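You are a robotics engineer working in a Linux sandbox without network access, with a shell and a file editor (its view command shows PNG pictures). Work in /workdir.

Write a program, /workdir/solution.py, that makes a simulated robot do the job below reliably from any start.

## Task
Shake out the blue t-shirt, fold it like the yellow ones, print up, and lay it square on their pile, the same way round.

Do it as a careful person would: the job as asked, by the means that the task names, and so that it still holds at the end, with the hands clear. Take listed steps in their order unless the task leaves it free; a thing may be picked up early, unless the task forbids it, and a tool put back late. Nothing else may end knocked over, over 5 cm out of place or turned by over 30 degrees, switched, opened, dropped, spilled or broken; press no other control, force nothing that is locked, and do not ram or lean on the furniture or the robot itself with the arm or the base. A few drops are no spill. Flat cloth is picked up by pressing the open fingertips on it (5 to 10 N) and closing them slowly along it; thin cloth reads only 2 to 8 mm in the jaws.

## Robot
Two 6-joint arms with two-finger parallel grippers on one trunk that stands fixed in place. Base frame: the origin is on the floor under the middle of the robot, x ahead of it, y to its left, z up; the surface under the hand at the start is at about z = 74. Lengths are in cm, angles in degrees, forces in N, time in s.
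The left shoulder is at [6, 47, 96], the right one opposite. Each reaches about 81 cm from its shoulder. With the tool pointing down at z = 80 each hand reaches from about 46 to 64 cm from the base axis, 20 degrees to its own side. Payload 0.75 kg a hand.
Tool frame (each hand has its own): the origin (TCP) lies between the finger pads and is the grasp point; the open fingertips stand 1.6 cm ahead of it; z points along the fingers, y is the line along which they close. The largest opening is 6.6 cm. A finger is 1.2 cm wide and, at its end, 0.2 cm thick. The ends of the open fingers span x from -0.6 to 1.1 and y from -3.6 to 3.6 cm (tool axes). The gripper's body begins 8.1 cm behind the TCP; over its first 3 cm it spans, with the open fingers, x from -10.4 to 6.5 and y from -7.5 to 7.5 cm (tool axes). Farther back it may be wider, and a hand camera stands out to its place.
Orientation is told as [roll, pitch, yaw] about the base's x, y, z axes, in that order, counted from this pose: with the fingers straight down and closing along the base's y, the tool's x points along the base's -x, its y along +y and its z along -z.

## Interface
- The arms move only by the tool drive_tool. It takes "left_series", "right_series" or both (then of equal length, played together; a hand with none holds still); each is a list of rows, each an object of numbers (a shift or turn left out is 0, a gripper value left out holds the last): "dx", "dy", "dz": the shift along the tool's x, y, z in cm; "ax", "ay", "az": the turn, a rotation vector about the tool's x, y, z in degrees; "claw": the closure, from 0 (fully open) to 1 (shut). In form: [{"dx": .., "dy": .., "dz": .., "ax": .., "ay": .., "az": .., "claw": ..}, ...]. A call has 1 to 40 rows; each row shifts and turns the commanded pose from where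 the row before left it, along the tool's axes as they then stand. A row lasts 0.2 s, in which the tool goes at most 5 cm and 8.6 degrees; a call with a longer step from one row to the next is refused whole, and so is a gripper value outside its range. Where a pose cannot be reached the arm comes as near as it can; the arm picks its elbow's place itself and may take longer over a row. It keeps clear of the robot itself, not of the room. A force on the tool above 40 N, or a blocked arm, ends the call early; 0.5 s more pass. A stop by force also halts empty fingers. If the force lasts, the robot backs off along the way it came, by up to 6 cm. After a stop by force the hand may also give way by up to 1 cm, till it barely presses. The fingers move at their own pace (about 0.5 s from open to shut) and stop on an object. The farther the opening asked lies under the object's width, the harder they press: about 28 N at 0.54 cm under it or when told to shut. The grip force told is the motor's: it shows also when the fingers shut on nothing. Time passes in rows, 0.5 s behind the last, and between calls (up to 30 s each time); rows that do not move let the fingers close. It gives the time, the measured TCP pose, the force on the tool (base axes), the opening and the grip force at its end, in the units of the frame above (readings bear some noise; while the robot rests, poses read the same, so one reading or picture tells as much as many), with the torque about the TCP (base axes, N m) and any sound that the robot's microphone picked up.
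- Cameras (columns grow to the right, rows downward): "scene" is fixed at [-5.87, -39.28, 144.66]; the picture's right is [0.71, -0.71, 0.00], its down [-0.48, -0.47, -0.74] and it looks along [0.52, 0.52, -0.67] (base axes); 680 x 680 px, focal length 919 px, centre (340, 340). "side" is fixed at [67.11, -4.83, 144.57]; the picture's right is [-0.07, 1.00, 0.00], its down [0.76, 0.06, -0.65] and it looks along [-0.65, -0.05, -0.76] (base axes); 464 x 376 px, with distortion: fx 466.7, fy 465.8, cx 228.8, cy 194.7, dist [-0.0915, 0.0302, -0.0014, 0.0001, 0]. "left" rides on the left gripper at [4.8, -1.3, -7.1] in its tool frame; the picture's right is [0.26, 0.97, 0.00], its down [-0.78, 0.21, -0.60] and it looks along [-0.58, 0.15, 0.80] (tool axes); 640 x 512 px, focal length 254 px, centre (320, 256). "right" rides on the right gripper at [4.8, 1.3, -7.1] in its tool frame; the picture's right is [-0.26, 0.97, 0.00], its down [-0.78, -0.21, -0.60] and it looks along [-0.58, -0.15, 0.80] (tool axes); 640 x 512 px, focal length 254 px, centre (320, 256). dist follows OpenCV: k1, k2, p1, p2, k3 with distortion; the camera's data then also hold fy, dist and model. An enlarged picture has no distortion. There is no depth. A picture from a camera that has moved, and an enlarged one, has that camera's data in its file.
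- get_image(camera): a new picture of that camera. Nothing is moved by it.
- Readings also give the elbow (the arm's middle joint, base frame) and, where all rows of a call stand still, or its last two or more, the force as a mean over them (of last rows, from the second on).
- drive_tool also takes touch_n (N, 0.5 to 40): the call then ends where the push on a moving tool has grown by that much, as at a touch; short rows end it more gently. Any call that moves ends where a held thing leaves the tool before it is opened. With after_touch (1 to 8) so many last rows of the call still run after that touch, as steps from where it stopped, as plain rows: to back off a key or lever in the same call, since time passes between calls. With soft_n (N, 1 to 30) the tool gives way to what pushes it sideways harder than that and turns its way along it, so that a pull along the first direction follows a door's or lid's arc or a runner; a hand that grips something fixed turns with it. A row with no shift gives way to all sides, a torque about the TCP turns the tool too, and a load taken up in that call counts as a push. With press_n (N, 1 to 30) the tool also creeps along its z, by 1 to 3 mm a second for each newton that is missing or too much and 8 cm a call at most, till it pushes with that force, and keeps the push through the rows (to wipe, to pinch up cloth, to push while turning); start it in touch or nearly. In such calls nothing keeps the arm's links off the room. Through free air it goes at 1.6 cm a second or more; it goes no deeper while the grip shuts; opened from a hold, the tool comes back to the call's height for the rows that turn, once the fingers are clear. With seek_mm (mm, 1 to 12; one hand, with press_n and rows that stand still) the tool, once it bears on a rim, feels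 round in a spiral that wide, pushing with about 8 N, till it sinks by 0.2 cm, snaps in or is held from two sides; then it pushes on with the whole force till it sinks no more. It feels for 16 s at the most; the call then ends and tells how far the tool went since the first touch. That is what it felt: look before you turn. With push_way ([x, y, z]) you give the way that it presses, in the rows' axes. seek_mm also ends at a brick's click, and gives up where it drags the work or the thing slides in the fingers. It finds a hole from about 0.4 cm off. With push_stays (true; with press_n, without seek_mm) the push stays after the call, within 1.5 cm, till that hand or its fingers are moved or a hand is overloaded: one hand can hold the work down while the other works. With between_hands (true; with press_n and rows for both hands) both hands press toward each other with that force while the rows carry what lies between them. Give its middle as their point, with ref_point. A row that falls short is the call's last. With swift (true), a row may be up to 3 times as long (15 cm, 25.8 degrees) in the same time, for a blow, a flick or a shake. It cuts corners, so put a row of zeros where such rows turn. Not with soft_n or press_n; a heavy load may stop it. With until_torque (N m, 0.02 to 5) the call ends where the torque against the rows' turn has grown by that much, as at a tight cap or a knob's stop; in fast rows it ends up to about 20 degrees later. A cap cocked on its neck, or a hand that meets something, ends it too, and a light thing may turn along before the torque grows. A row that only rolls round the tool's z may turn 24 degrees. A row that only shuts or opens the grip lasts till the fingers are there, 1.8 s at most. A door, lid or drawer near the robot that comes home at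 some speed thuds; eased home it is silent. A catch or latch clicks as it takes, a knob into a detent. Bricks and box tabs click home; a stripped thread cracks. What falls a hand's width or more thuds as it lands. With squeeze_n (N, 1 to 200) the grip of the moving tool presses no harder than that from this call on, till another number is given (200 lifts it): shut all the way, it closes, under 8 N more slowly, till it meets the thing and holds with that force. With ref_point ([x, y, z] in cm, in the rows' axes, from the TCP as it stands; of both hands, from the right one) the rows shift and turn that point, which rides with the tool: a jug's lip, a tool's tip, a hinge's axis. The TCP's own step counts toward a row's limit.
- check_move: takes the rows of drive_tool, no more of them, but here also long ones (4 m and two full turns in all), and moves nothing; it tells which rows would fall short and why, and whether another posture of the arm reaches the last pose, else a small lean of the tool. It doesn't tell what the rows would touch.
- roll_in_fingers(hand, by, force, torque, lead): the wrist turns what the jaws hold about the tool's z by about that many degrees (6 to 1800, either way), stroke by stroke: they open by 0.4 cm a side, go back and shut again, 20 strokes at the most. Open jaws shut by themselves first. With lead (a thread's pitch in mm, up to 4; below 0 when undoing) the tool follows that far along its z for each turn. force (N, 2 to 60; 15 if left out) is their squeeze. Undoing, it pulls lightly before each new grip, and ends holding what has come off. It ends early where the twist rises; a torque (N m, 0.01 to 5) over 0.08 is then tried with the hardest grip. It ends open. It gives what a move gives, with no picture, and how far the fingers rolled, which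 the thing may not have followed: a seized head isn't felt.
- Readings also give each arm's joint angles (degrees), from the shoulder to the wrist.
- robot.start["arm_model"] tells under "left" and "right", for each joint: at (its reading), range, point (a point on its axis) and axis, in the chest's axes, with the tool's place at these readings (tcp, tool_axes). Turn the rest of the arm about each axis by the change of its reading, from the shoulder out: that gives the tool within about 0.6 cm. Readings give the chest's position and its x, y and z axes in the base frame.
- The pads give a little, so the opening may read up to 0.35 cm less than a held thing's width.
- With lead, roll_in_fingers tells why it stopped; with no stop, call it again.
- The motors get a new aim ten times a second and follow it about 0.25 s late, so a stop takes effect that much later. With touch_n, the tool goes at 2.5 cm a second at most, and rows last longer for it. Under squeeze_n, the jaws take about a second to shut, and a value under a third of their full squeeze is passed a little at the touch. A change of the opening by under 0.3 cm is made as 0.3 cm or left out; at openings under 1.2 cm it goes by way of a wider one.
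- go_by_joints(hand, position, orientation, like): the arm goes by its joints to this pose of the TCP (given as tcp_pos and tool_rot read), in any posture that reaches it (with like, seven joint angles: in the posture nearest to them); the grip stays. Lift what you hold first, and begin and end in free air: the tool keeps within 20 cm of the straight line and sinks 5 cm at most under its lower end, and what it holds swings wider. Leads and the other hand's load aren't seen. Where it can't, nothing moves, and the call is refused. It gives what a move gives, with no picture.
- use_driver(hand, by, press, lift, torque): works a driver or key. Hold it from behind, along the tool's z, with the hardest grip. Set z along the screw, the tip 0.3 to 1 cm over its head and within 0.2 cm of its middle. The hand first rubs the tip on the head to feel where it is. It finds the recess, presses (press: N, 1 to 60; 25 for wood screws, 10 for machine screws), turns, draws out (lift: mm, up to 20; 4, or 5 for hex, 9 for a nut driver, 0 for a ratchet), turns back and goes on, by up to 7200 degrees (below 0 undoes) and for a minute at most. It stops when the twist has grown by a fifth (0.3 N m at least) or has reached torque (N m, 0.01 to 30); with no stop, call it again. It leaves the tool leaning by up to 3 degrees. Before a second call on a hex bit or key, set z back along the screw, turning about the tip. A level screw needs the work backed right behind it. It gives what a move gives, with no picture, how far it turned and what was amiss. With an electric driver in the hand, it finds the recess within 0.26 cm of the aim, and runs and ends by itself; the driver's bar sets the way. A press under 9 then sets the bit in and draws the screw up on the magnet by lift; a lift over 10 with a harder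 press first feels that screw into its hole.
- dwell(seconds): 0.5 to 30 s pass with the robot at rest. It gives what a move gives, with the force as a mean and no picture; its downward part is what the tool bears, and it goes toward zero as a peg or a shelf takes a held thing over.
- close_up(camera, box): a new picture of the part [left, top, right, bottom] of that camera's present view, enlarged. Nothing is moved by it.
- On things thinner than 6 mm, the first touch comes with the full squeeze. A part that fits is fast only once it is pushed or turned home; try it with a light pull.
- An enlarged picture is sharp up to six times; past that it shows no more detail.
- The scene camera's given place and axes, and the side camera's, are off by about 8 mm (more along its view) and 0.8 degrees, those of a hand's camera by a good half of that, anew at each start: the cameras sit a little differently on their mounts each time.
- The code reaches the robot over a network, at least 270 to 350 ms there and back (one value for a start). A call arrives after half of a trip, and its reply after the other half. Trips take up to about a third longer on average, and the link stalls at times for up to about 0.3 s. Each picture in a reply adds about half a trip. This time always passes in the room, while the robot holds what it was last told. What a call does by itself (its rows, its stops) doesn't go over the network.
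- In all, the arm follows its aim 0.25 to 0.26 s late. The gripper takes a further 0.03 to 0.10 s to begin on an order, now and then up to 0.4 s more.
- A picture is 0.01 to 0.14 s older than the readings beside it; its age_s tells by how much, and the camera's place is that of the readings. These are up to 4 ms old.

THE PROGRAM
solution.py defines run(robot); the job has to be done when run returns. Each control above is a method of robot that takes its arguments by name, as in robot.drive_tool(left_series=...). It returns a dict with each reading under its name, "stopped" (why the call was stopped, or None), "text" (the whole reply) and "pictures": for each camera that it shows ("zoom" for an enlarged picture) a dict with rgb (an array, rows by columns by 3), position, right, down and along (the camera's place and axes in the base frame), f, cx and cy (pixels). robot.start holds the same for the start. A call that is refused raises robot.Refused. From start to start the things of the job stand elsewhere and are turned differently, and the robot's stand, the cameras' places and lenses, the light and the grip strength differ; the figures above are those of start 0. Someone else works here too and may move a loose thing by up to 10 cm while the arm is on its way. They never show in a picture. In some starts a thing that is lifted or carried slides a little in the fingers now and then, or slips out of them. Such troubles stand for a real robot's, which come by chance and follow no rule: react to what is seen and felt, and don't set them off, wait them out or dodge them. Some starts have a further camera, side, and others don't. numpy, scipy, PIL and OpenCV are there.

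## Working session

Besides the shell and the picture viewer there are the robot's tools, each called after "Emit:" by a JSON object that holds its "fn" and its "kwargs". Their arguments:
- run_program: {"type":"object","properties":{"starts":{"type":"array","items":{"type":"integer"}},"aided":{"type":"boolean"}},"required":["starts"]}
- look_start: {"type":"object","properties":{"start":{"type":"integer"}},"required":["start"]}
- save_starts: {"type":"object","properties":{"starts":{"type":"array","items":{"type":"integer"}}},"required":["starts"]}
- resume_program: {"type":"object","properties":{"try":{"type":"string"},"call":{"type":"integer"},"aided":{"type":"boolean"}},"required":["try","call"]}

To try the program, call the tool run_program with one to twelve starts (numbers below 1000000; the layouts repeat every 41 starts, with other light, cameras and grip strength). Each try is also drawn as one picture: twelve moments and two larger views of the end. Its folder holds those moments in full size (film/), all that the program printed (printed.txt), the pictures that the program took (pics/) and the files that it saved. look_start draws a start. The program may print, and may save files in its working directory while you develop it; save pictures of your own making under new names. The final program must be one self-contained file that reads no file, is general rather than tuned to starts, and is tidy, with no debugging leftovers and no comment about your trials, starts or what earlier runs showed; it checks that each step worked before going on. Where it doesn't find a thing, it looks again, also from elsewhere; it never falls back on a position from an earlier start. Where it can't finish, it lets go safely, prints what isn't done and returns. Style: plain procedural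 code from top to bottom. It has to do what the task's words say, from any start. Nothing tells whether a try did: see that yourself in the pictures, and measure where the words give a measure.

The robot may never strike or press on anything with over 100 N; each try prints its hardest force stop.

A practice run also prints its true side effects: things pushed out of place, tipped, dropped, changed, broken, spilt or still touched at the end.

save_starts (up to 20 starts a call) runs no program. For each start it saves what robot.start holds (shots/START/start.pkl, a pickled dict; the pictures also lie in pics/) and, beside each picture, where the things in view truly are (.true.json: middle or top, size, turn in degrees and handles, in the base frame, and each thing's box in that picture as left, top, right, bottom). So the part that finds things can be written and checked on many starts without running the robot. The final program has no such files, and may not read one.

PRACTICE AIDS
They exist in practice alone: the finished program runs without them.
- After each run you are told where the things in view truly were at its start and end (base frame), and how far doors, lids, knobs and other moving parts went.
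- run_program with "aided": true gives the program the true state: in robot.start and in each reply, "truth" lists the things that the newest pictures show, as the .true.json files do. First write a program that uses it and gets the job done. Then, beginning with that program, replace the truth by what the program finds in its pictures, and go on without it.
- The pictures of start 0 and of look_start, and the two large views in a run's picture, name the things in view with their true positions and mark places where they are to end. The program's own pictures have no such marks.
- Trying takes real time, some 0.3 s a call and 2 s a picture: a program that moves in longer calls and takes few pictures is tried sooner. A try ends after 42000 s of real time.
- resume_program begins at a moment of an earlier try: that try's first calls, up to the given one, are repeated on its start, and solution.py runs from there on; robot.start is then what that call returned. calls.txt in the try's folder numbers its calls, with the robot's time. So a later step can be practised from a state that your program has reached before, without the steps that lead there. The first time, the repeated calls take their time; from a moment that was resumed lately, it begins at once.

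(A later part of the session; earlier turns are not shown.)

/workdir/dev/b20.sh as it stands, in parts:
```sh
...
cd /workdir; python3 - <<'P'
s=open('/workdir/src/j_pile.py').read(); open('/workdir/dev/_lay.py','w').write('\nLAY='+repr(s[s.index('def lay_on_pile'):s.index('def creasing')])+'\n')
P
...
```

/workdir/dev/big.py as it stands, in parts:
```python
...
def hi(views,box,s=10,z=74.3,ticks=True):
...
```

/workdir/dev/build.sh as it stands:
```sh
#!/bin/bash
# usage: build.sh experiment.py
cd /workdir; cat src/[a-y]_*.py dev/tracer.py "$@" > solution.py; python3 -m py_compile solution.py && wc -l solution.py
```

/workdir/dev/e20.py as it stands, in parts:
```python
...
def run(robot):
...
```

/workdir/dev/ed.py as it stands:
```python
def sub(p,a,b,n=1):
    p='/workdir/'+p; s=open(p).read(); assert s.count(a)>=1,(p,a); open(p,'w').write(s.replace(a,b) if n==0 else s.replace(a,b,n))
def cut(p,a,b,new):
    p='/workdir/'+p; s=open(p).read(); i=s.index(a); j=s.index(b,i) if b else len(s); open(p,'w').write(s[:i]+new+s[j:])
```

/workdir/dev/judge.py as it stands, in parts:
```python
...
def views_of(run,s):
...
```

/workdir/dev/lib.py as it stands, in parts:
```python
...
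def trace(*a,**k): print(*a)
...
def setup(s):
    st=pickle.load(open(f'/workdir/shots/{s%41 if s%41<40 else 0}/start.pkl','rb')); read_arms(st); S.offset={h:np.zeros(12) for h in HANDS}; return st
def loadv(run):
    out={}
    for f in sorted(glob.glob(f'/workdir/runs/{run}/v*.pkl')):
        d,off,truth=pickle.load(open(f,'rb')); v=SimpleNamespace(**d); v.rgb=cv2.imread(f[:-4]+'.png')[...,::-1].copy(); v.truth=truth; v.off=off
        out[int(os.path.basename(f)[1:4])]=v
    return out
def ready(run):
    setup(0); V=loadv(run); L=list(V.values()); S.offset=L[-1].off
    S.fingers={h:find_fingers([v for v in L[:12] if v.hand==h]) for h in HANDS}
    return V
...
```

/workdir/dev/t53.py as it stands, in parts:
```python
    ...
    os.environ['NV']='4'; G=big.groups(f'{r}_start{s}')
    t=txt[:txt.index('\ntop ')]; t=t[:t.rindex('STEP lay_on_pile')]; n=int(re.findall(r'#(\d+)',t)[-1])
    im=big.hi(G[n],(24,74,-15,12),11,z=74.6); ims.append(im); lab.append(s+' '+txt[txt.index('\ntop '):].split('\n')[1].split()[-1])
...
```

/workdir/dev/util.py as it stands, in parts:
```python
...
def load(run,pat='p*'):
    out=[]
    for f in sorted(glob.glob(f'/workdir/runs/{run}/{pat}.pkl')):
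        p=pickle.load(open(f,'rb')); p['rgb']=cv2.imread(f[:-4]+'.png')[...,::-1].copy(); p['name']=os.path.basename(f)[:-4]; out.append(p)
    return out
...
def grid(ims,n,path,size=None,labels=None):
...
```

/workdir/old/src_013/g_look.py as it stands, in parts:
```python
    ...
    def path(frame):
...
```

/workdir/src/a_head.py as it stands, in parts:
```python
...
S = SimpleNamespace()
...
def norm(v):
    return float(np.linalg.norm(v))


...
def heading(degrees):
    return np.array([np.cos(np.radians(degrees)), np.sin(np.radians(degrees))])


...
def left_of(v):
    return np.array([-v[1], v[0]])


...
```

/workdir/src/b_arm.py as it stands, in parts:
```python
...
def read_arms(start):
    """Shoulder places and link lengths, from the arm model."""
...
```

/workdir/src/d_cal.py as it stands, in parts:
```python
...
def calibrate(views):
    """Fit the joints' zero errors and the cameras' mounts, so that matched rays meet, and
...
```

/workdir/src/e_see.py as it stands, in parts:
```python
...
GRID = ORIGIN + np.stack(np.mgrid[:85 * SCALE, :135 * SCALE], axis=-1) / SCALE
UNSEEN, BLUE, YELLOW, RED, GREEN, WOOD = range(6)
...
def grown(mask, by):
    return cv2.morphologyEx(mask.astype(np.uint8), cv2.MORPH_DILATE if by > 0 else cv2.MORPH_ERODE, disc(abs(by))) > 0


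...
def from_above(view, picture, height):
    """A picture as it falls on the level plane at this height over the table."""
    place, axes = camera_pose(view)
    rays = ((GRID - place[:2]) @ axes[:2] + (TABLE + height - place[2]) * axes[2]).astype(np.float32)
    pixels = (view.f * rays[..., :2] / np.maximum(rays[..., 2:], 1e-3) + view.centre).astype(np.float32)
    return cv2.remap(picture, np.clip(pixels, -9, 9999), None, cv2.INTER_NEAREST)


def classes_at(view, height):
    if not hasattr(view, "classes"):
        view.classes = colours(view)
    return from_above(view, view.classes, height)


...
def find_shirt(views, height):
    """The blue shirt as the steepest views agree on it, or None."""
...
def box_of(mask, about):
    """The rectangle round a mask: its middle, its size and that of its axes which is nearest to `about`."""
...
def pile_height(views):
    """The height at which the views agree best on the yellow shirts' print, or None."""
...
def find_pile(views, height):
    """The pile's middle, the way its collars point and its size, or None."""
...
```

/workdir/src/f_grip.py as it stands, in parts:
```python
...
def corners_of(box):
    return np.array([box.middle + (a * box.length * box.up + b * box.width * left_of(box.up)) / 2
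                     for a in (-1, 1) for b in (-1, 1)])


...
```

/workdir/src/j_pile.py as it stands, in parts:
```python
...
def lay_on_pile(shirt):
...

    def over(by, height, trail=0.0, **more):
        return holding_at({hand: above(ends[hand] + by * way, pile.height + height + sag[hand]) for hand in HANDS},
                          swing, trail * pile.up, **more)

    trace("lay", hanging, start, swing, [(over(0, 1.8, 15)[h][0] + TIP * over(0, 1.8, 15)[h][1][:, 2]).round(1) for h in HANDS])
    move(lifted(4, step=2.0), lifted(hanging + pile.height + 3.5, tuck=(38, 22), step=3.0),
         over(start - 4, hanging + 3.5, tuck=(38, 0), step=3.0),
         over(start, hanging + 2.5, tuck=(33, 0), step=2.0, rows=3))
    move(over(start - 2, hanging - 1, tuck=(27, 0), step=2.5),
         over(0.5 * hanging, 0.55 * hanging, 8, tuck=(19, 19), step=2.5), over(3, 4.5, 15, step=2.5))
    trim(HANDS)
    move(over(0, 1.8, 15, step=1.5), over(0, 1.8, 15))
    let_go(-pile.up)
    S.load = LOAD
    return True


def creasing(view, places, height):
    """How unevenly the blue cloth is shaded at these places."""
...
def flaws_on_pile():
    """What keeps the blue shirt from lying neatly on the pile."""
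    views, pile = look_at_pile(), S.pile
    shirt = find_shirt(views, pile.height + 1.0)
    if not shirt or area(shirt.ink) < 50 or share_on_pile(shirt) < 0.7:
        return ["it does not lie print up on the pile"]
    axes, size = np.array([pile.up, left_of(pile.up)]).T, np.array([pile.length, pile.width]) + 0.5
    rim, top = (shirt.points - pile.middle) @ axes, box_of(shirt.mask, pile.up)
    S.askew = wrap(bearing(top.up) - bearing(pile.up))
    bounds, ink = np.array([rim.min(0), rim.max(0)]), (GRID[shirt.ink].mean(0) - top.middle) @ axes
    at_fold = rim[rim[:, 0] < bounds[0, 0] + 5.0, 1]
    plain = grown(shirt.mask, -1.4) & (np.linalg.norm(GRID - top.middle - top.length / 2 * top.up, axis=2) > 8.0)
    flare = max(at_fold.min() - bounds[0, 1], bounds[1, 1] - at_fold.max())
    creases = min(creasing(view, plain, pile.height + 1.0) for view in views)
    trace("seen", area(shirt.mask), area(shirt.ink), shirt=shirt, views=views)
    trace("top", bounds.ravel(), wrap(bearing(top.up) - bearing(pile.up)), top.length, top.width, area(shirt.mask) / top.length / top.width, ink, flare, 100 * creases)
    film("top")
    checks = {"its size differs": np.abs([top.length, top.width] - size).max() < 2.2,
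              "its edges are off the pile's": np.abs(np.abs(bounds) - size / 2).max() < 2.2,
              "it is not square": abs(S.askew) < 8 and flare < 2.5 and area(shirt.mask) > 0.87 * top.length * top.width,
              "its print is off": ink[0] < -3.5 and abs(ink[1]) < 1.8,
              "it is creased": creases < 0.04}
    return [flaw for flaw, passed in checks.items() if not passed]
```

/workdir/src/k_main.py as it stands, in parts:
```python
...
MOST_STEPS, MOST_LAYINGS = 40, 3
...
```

Emit:
{"fn": "resume_program", "kwargs": {"try": "022_start40", "call": 114}}

```text
start 40: the program ran to its end; ended at 261 s after 17 calls; force stops 0; side effects: guest pile was pushed out of place; picture: runs/024_start40/film.png
truly, at the start (base frame, cm): blue t-shirt middle [36.4, -7.6, 77.2], its own corners (two of the hem, then the upper outer ends) [[28.6, -6.1, 74.1], [35.8, -7.1, 74.1], [38.9, -18.3, 74.1], [32.9, 1.2, 74.1]], the middle of its top edge [44.0, -11.8, 74.5], 21% lying open; checked napkin middle [40.2, -43.4, 76.5], its own corners [[38.0, -43.2, 75.2], [38.1, -31.9, 74.4], [40.0, -54.7, 77.2], [36.7, -49.5, 74.0]], 19% lying open; folded yellow t-shirt middle [46.0, 35.6, 77.1], turned -72.0 degrees
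truly, at the end (base frame, cm): blue t-shirt middle [38.2, 21.2, 79.6], its own corners (two of the hem, then the upper outer ends) [[43.9, 25.2, 79.3], [43.8, 18.3, 79.0], [44.5, 18.9, 78.5], [44.0, 23.1, 78.2]], the middle of its top edge [50.5, 20.0, 78.1], 30% lying open; folded yellow t-shirt middle [38.9, 21.3, 77.1], turned -92.0 degrees; folded yellow t-shirt middle [40.7, 21.1, 75.0], turned -96.0 degrees; checked napkin middle [40.2, -43.4, 76.5], its own corners [[38.0, -43.2, 75.2], [38.1, -31.9, 74.4], [40.0, -54.7, 77.2], [36.7, -49.5, 74.0]], 19% lying open
{'ease': 18} []
```

```bash
ls /workdir/runs | tail -2
```

```text
022_start40
024_start40
```

```bash
cd /workdir; ls runs | tail -3; ls runs/024_start40; cat runs/024_start40/trace.txt | cut -c1-170 | grep -v "^      " | tail -30; cat > dev/t61.py <<'E'
# resumed tries: overhead views of the laid package
from lib import *
import big
ims=[];lab=[]
for a in sys.argv[1:]:
    d=glob.glob(f'/workdir/runs/{int(a):03d}_start*')[0]; run=os.path.basename(d); s=int(run.split('start')[1])
    read_arms(pickle.load(open(f'/workdir/shots/{s}/start.pkl','rb'))); D=pickle.load(open(f'/workdir/dev/state_{s}.pkl','rb')); S.offset,S.fingers,pl=D['offset'],D['fingers'],D['pile']
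    V=list(loadv(run).values()); m=pl.middle; box=(m[0]-15,m[0]+15,m[1]-15,m[1]+15); im=big.hi(V[-2:],box,11,z=79.0,ticks=False)
    cv2.polylines(im,[((np.array([box[3],box[1]])-corners_of(pl)[[0,1,3,2]][:,::-1])*11).round().astype(np.int32)],True,(255,255,255),1)
    T=open(d+'/trace.txt').read().split('\n'); print(a,s,T[0][8:70],[l[4:] for l in T if l.startswith('top ')])
    ims.append(im); lab.append(f'{a} {s}')
grid(ims,min(len(ims),5),'/workdir/v/a.jpg',labels=lab)
E
cd dev; python3 t61.py 24
```

```text
022_start155
022_start40
024_start40
calls.txt
film
film.png
i016_seen.jpg
i017_top_scene.jpg
pics
printed.txt
solution.py
trace.txt
v004.pkl
v004.png
v005.pkl
v005.png
v014.pkl
v014.png
v016.pkl
v016.png
variant {'ease': 18}
#1 anchor left real 1747 t 222.5 
#2 anchor right real 1749 t 223.6 
pile [39.65 21.18] -2.20
lie [25.3  -0.42] 0.80 halves [9.26 8.5 ] length 43.63 ink 25.65 [] ['left', 'right']
pinch [(array([44.4,  4.9]), 91, 21), (array([44.5, -4.3]), 91, 39)]
#3 move 28  real 1766 t 230.4 
#4 snap left
#5 snap right
moved 0.00 0.36
#6 move 2  real 1779 t 232.9 
#7 move 3  real 1815 t 234.9 
#8 move 7  real 1898 t 237.8 
lay 22.98 23.48 -3.00 [array([30.1, 27.3, 79.3]), array([29.6, 15.9, 80.6])]
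#9 move 24  real 2162 t 243.5 
#10 move 13  real 2266 t 247.0 
#11 move 4  real 2322 t 248.7 
#12 move 8  real 2382 t 251.2 
#13 move 20  real 2397 t 256.1 
#14 snap left
#15 move 8  real 2407 t 259.1 
#16 snap left
seen 460.24 83.16
top [-12.48 -10.24  12.13  10.04] 2.00 24.12 19.91 0.96 [-5.05 -0.62] 1.05 2.91
top_scene
24 40 {'ease': 18} ['[-12.48 -10.24  12.13  10.04] 2.00 24.12 19.91 0.96 [-5.05 -0.62] 1.05 2.91']
```

View /workdir/v/a.jpg

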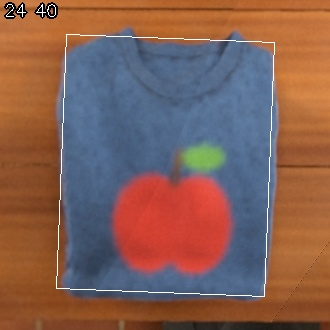

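```bash
cd /workdir/dev; cat > t62.py <<'E'
# collect the overhead views of all laid packages, for the check's development
from judge import *
out={}
for s in (155,132,40,125,127,128,129,130,131,133,134,136):
    V=views_of(f'022_start{s}',s); ks=sorted(V); L=[V[k] for k in ks]; calibrate(L[:16]); S.pile=None; h=pile_height(L[:16]); S.pile=find_pile(L[:16],h)
    last=max(i for i,v in enumerate(L) if v.hand=='right'); S.pile=find_pile(L[last-3:last-1],h)
    out[f'022_{s}']=dict(views=L[last+1:last+3],pile=S.pile,offset=S.offset,fingers=S.fingers)
for d in sorted(glob.glob('/workdir/runs/0[12][0189]_*')):
    run=os.path.basename(d)
    if run[:3] not in('018','019','020','021'): continue
    txt=open(d+'/trace.txt').read()
    if '\ntop ' not in txt: continue
    V=ready(run); t=txt[:txt.index('\ntop ')]; n=int(re.findall(r'#(\d+)',t)[-1]); P=[l for l in t.split('\n') if l.startswith('pile')]
    c=np.array(P[-1].split('[')[1].split(']')[0].split(),float); a=float(P[-1].split(']')[1].split()[0]); h,l,w=map(float,P[0].split(']')[1].split()[1:4])
    out[run.replace('start','')]=dict(views=[V[j] for j in sorted(V) if j<=n][-2:],pile=SimpleNamespace(middle=c,up=heading(a),height=h,length=l,width=w),offset=S.offset,fingers=S.fingers)
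pickle.dump(out,open('/workdir/dev/packs.pkl','wb')); print(len(out))
E
python3 t62.py; cat > t63.py <<'E'
from lib import *
import big
setup(0); P=pickle.load(open('packs.pkl','rb')); res=[]
for k,D in P.items():
    S.offset,S.fingers,S.pile=D['offset'],D['fingers'],D['pile']; pile=S.pile; views=D['views']; sh=find_shirt(views,pile.height+1); top=box_of(sh.mask,pile.up)
    far=np.linalg.norm(GRID-top.middle-top.length/2*top.up,axis=2); plain=grown(sh.mask,-1.4)&(far>8)
    rel=(GRID-top.middle)@np.array([top.up,left_of(top.up)]).T; m=[]
    for v in views:
        blue=grown(classes_at(v,pile.height+1)==BLUE,-0.4); shade=blue*np.log(from_above(v,v.rgb,pile.height+1).sum(2)+30.)
        f,c=(ndimage.gaussian_filter(shade,b)/(ndimage.gaussian_filter(1.*blue,b)+1e-6) for b in (1.25,6)); d=(f-c)*grown(blue,-.2)
        chest=(abs(rel[...,1])<6)&(rel[...,0]<top.length/2-6.5)&(rel[...,0]>0)&grown(blue,-.2)
        m.append([np.std(d[plain&grown(blue,-.2)]),np.std(d[chest]),np.percentile(abs(d[chest]),98)])
    m=100*np.min(m,0); c=pile.middle
    res.append((m[1],k,m,big.hi(views,(c[0]-14,c[0]+14,c[1]-13,c[1]+13),7,z=79.,ticks=False)))
res.sort(key=lambda r:r[0]); grid([r[3] for r in res],10,'/workdir/v/a.jpg',labels=['%s %.1f %.1f'%(r[1][1:],*r[2][:2]) for r in res])
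E
python3 t63.py
```

```text
48
```

View /workdir/v/a.jpg

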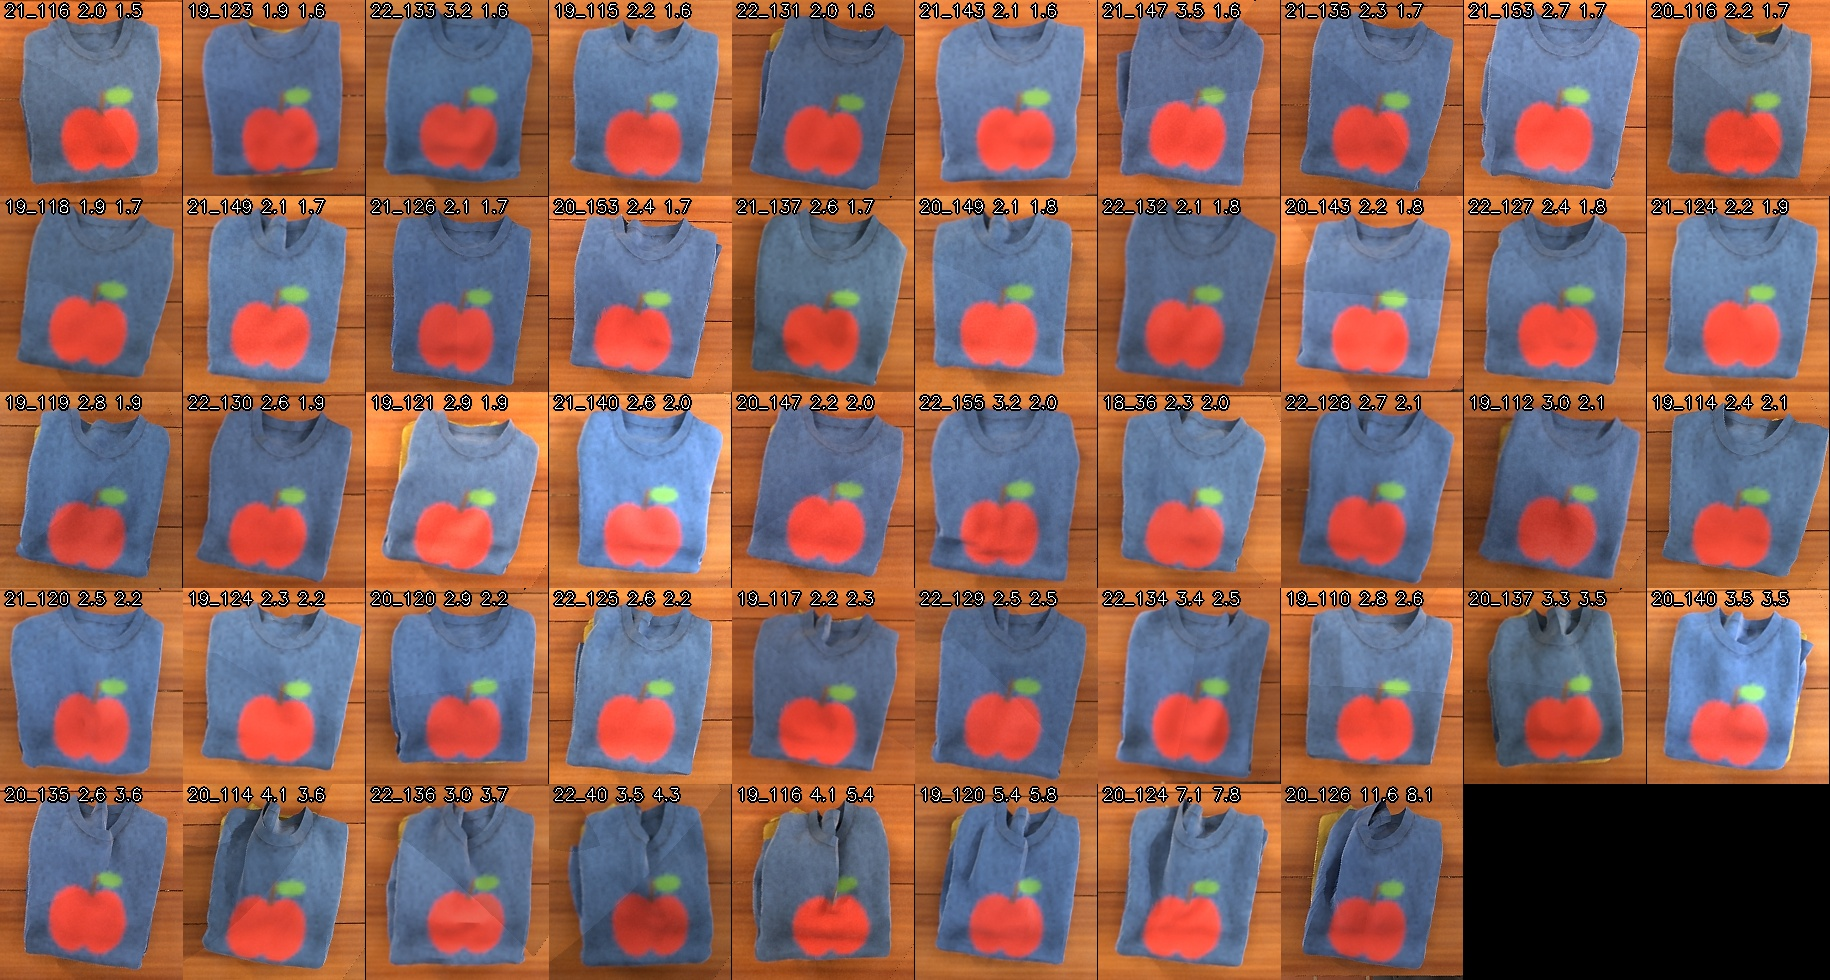

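```bash
cd /workdir/dev; cat > e.py <<'E'
from ed import *
J='src/j_pile.py'
sub(J,'tuck=(33, 0)','tuck=(26, 0)'); sub(J,'tuck=(27, 0)','tuck=(20, 0)'); sub(J,'tuck=(19, 19)','tuck=(14, 14)')
sub(J,'''    flare = max(at_fold.min()''','''    along, across = np.moveaxis((GRID - top.middle) @ axes, 2, 0)
    chest = (along > 0) & (along < top.length / 2 - 6.5) & (np.abs(across) < 6.0)
    flare = max(at_fold.min()''')
sub(J,'''    creases = min(creasing(view, plain, pile.height + 1.0) for view in views)
''','''    creases, pleats = (min(creasing(view, places, pile.height + 1.0) for view in views) for places in (plain, chest))
''')
sub(J,'flare, 100 * creases)','flare, 100 * creases, 100 * pleats)')
sub(J,'"it is creased": creases < 0.04}','"it is creased": creases < 0.04 and pleats < 0.032}')
E
python3 e.py; sed -n '/^def flaws_on_pile/,$p' ../src/j_pile.py; cat > t64.py <<'E'
from lib import *
import lib
setup(0); P=pickle.load(open('packs.pkl','rb')); lib.film=lambda *a:None; last=[]
lib.trace=lambda *a,**k:last.append(a)
for k,D in P.items():
    S.offset,S.fingers,S.pile=D['offset'],D['fingers'],D['pile']; lib.look_at_pile=lambda:D['views']; f=flaws_on_pile()
    if f or last[-1][-1]>2.4: print(k,'%.1f %.1f'%last[-1][-2:],f)
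E
python3 t64.py; cd ..; for d in runs/01[3-8]_*; do n=$(grep -c '^top ' $d/trace.txt); [ $n -ge 2 ] && echo "${d:5} tops $n steps $(grep -c '^STEP' $d/trace.txt) mishaps $(grep -c '^MISHAP' $d/trace.txt) | $(tail -2 $d/printed.txt | cut -c1-50| tr '\n' ';')"; done; head -c 900 dev/e13.py
```

```text
def flaws_on_pile():
    """What keeps the blue shirt from lying neatly on the pile."""
    views, pile = look_at_pile(), S.pile
    shirt = find_shirt(views, pile.height + 1.0)
    if not shirt or area(shirt.ink) < 50 or share_on_pile(shirt) < 0.7:
        return ["it does not lie print up on the pile"]
    axes, size = np.array([pile.up, left_of(pile.up)]).T, np.array([pile.length, pile.width]) + 0.5
    rim, top = (shirt.points - pile.middle) @ axes, box_of(shirt.mask, pile.up)
    S.askew = wrap(bearing(top.up) - bearing(pile.up))
    bounds, ink = np.array([rim.min(0), rim.max(0)]), (GRID[shirt.ink].mean(0) - top.middle) @ axes
    at_fold = rim[rim[:, 0] < bounds[0, 0] + 5.0, 1]
    plain = grown(shirt.mask, -1.4) & (np.linalg.norm(GRID - top.middle - top.length / 2 * top.up, axis=2) > 8.0)
    along, across = np.moveaxis((GRID - top.middle) @ axes, 2, 0)
    chest = (along > 0) & (along < top.length / 2 - 6.5) & (np.abs(across) < 6.0)
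    flare = max(at_fold.min() - bounds[0, 1], bounds[1, 1] - at_fold.max())
    creases, pleats = (min(creasing(view, places, pile.height + 1.0) for view in views) for places in (plain, chest))
    trace("seen", area(shirt.mask), area(shirt.ink), shirt=shirt, views=views)
    trace("top", bounds.ravel(), wrap(bearing(top.up) - bearing(pile.up)), top.length, top.width, area(shirt.mask) / top.length / top.width, ink, flare, 100 * creases, 100 * pleats)
    film("top")
    checks = {"its size differs": np.abs([top.length, top.width] - size).max() < 2.2,
              "its edges are off the pile's": np.abs(np.abs(bounds) - size / 2).max() < 2.2,
              "it is not square": abs(S.askew) < 8 and flare < 2.5 and area(shirt.mask) > 0.87 * top.length * top.width,
              "its print is off": ink[0] < -3.5 and abs(ink[1]) < 1.8,
              "it is creased": creases < 0.04 and pleats < 0.032}
    return [flaw for flaw, passed in checks.items() if not passed]
022_40 3.5 4.2 ['it is creased']
022_129 2.5 2.5 []
022_134 3.4 2.5 []
022_136 3.0 3.7 ['it is creased']
019_110 2.8 2.6 []
019_114 2.4 2.1 ['its size differs', "its edges are off the pile's", 'it is not square']
019_116 4.1 5.2 ['it is creased']
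019_120 5.4 5.7 ['it is creased']
020_114 4.1 3.6 ['it is creased']
020_124 7.1 7.8 ['it is creased']
020_126 11.6 9.3 ['it is creased']
020_135 2.6 3.6 ['it is creased']
020_137 3.3 3.5 ['it is creased']
020_140 3.5 3.6 ['it is creased']
021_120 2.5 2.3 ["its edges are off the pile's", 'it is not square']
015_start137 tops 2 steps 41 mishaps 0 | Folding the shirt anew: it is creased and forced;Not done: the blue shirt is folded, but it is not ;


V=SimpleNamespace(n=0)
_run=run; _flaws=flaws_on_pile; _fold=fold_side
def run(robot):
    global MOST_STEPS, MOST_LAYINGS, flaws_on_pile, MOST_IN_A_ROW
    k=STARTS.index(start_id()) if start_id() in STARTS else start_id()%12
    V.lift=[13.5,12.3][k%2]
    MOST_STEPS=15; MOST_LAYINGS=2
    def flaws_on_pile():
        f=_flaws(); trace('flaws',f); V.n+=1; return f+['forced']*(V.n==1)
    def fold_side(shirt):
        if V.n and lie_of(shirt): raise GiveUp('flat again')
        return _fold(shirt)
    MOST_IN_A_ROW={fold_side if s is _fold else s:n for s,n in MOST_IN_A_ROW.items()}
    S.robot=robot; trace('variant',vars(V))
    try: _run(robot)
    except Exception as e:
        import traceback; trace('STOP',traceback.format_exc()); print('stop:',repr(e)[:80])
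STARTS=[82,83,84,86, 87,88,89,90, 91,92,93,94]
```

```bash
cd /workdir; for d in runs/01[5-7]_*; do echo "${d:5} $(grep -E '^STEP|^top |^MISHAP' $d/trace.txt | sed -e 's/STEP spread_by_corners/C/;s/STEP spread_by_hem/H/;s/STEP fold_side/F/;s/STEP lay_on_pile/L/;s/STEP drag_into_lane/D/;s/^top.*/t/;s/^MISHAP.*/!/' | tr -d '\n') | $(tail -1 $d/printed.txt | cut -c1-40)"; done
```

```text
015_start102 LFHCLFHLFLFLFHCLFHCLFHCLFHLFLFLtLFHCDLFHCLFHCLFHCLFHC | Not done: the blue shirt is not folded a
015_start111 LFHCLFHLFLFLtLFHCDLFHCLFHCLFHCLFHLFHLFHLFHLFHLFHLFH | Not done: the blue shirt is not folded a
015_start113 LFHCLFHLFLFLtLFHCDLFHC!LFHCLFHCLFHCLFHCLFHCLFHCLFHCLFHC!LFHC | Not done: the blue shirt is not folded a
015_start137 LFHCLFHLFLFLtLFHCDLFHCLFHCLFHCLFHCLFHLFLFLt | Not done: the blue shirt is folded, but 
015_start142 LFHCLFHLFLFLtLFHCDLFHCLFHCLFHCLFHCLFHCLFHCLFHLFHLFHLFH | Not done: the blue shirt is not folded a
015_start73 LFHCLFHLFLFLtLFHCDLFHCLFHCLFHCLFHC!LFHCLFHCLFHCLFHCLFHCLFHC! | Not done: the blue shirt is not folded a
015_start74 LFHCLFHLFLFLtLFHCDLFHCLFHCLFHCLFHCLFHCLFHCLFHCLFHCLFHCLFHC | Not done: the blue shirt is not folded a
015_start75 LFHCLFHLFLFLtLFHCDLFHCLFHCLFHCLFHCLFHLFHLFHLFHLFHLFH | Not done: the blue shirt is not folded a
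015_start76 LFHCLFHLFLFLtLFHCD!LFHCDLFHCLFHCLFHCLFHLFHLFHLFHLFHCLFHC | Not done: the blue shirt is not folded a
015_start78 LFHCLFHLFLFLtLFHCDLFHCLFHCLFHCLFHLFHLFHLFHLFHLFHLFH | Not done: the blue shirt is not folded a
015_start79 LFHCLFHLFLFLtLFHCDLFHCLFHCLFHCLFHCLFHCLFHCLFHCLFHCLFHCLFHC | Not done: the blue shirt is not folded a
015_start80 LFHCLFHLFLFLtLFHCD!LFHCLFHCLFHCLFHCLFHCLFHLFHLFHLFHLFH | Not done: the blue shirt is not folded a
016_start82 LFHCLFHLFLFLtLFHCDLFHCLFHCLFHCLFHCLFHCLFHCLFHCLFHDLFHC | Not done: the blue shirt is not folded a
016_start83 LFHCLFHLFLFLtLFHCD!!LFHCLFHCLFHCLFHCLFHLFH!!LFHC | Not done: the blue shirt is not folded a
016_start84 LFHCLFHLFLFLtLFHCDLFHCLFHCLFHCLFHCLFHCLFHCLFHCLFHDLFHC | Not done: the blue shirt is not folded a
016_start86 LFHCLFHLFLFLtLFHCDLFHCLFHCLFHLFHCLFHLF | Not done: flat again
016_start87 LFHCLFHLFLFLtLFHCDLFHCLFHCLFHCLFHLFHLFH!LFHCLFHCLFHC | Not done: the blue shirt is not folded a
016_start88 LFHCLFHLFLFLtLFHCDLFHCLFHCLFHCLFHLFHLFHLFHLFCLFHC | Not done: the blue shirt is not folded a
016_start89 LFHCLFHLFLFLtLFHCDLFHCLFHCLFHC!LFHCLFHCLFHLF | Not done: flat again
016_start90 LFHCLFHLFLFLFHCLFHCLFHLFLFLtLFHCDLFHCLFHCLFHLFH | Not done: the blue shirt is not folded a
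016_start91 LFHCLFHLFLFLFHCLFHC!!LFHC!LFHCLFHCLFHCLFHLFHCLFHCLFHC | Not done: the blue shirt is not folded a
016_start92 LFHCLFHLFLFL!LtLFHCD!LFHCDLFHCLFHCLFHCLFHCLFHCLFHLFH! | Not done: the blue shirt is not folded a
016_start93 LFHCLFHLFLFLtLFHCDLFHCLFHCLFHC!LFHCLFHCLFHLFHLFHLFH | Not done: the blue shirt is not folded a
016_start94 LFHCLFHLFLFLtLFHCDLFHCLFHCLFHCLFHCLFHCLFHCLFHCLFHDLFHC | Not done: the blue shirt is not folded a
017_start100 LDLFHCLFHLFLFLt | The blue shirt lies folded on the pile.
017_start103 LFHCLFHLDLFHCLFHCLFHCLFHCLFHCLFHCLFHCLFHLFLFLt | Not done: the blue shirt is folded, but 
017_start104 LD!LFHCLFHLFLFLt | The blue shirt lies folded on the pile.
017_start105 LFHCLDLFHCLFHLFLFLt | The blue shirt lies folded on the pile.
017_start106 LDLFHCLFHLFLFLt | Not done: the blue shirt is folded, but 
017_start107 LFHCLDLFHCLFHCLFHCLFHLFHLFHLFHCLFHLFLFLt | The blue shirt lies folded on the pile.
017_start108 LDLFHCLFHLFLFLt | Not done: the blue shirt is folded, but 
017_start109 LFHCLFHLDLFHCLFHCLFHCLFHLFHLFHCLFHCLFHCLFH!LFHCLFHLFHLFHLFHCLFHLF | Not done: the blue shirt is not folded a
017_start95 LDLFHCLFHLFLFLt | The blue shirt lies folded on the pile.
017_start97 LFHCLDLFHCLFHLFLFLt | The blue shirt lies folded on the pile.
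017_start98 LDLFHCLFHLFLFLt | The blue shirt lies folded on the pile.
017_start99 LFHCLDLFHCLFHCLFHCLFHCLFHLFHLFHLFHCLFLFLt | The blue shirt lies folded on the pile.
```

```bash
cd /workdir/dev; cat > e21.py <<'E'


import json
V=SimpleNamespace(n=0)
_run=run; _flaws=flaws_on_pile
def truth(tag):
    b=blue() or {}; y=[t for t in S.reading.get('truth') or [] if 'yellow' in t['name'] and t['foot_top_z'][1]>77]
    if y: V.y=y[0]
    trace('truth',json.dumps(dict(tag=tag,blue=b,pile=getattr(V,'y',None))))
def run(robot):
    global MOST_STEPS, MOST_LAYINGS, flaws_on_pile
    MOST_STEPS=22; MOST_LAYINGS=2
    def flaws_on_pile():
        f=_flaws(); trace('flaws',f); truth('laid'); V.n+=1; return f+['forced']*(V.n==1)
    S.robot=robot; trace('variant',vars(V))
    try: _run(robot); truth('end')
    except Exception as e:
        import traceback; trace('STOP',traceback.format_exc()); print('stop:',repr(e)[:80])
E
bash build.sh dev/e21.py; SH=1.2 SEQ="heap s1 flat half strip top rope s1 flat half strip top" python3 mock.py 15
```

```text
1434 solution.py
Folding the shirt anew: forced
The blue shirt lies folded on the pile.
   15 577 ('JUMP', 'slide_pile', 'left')
```

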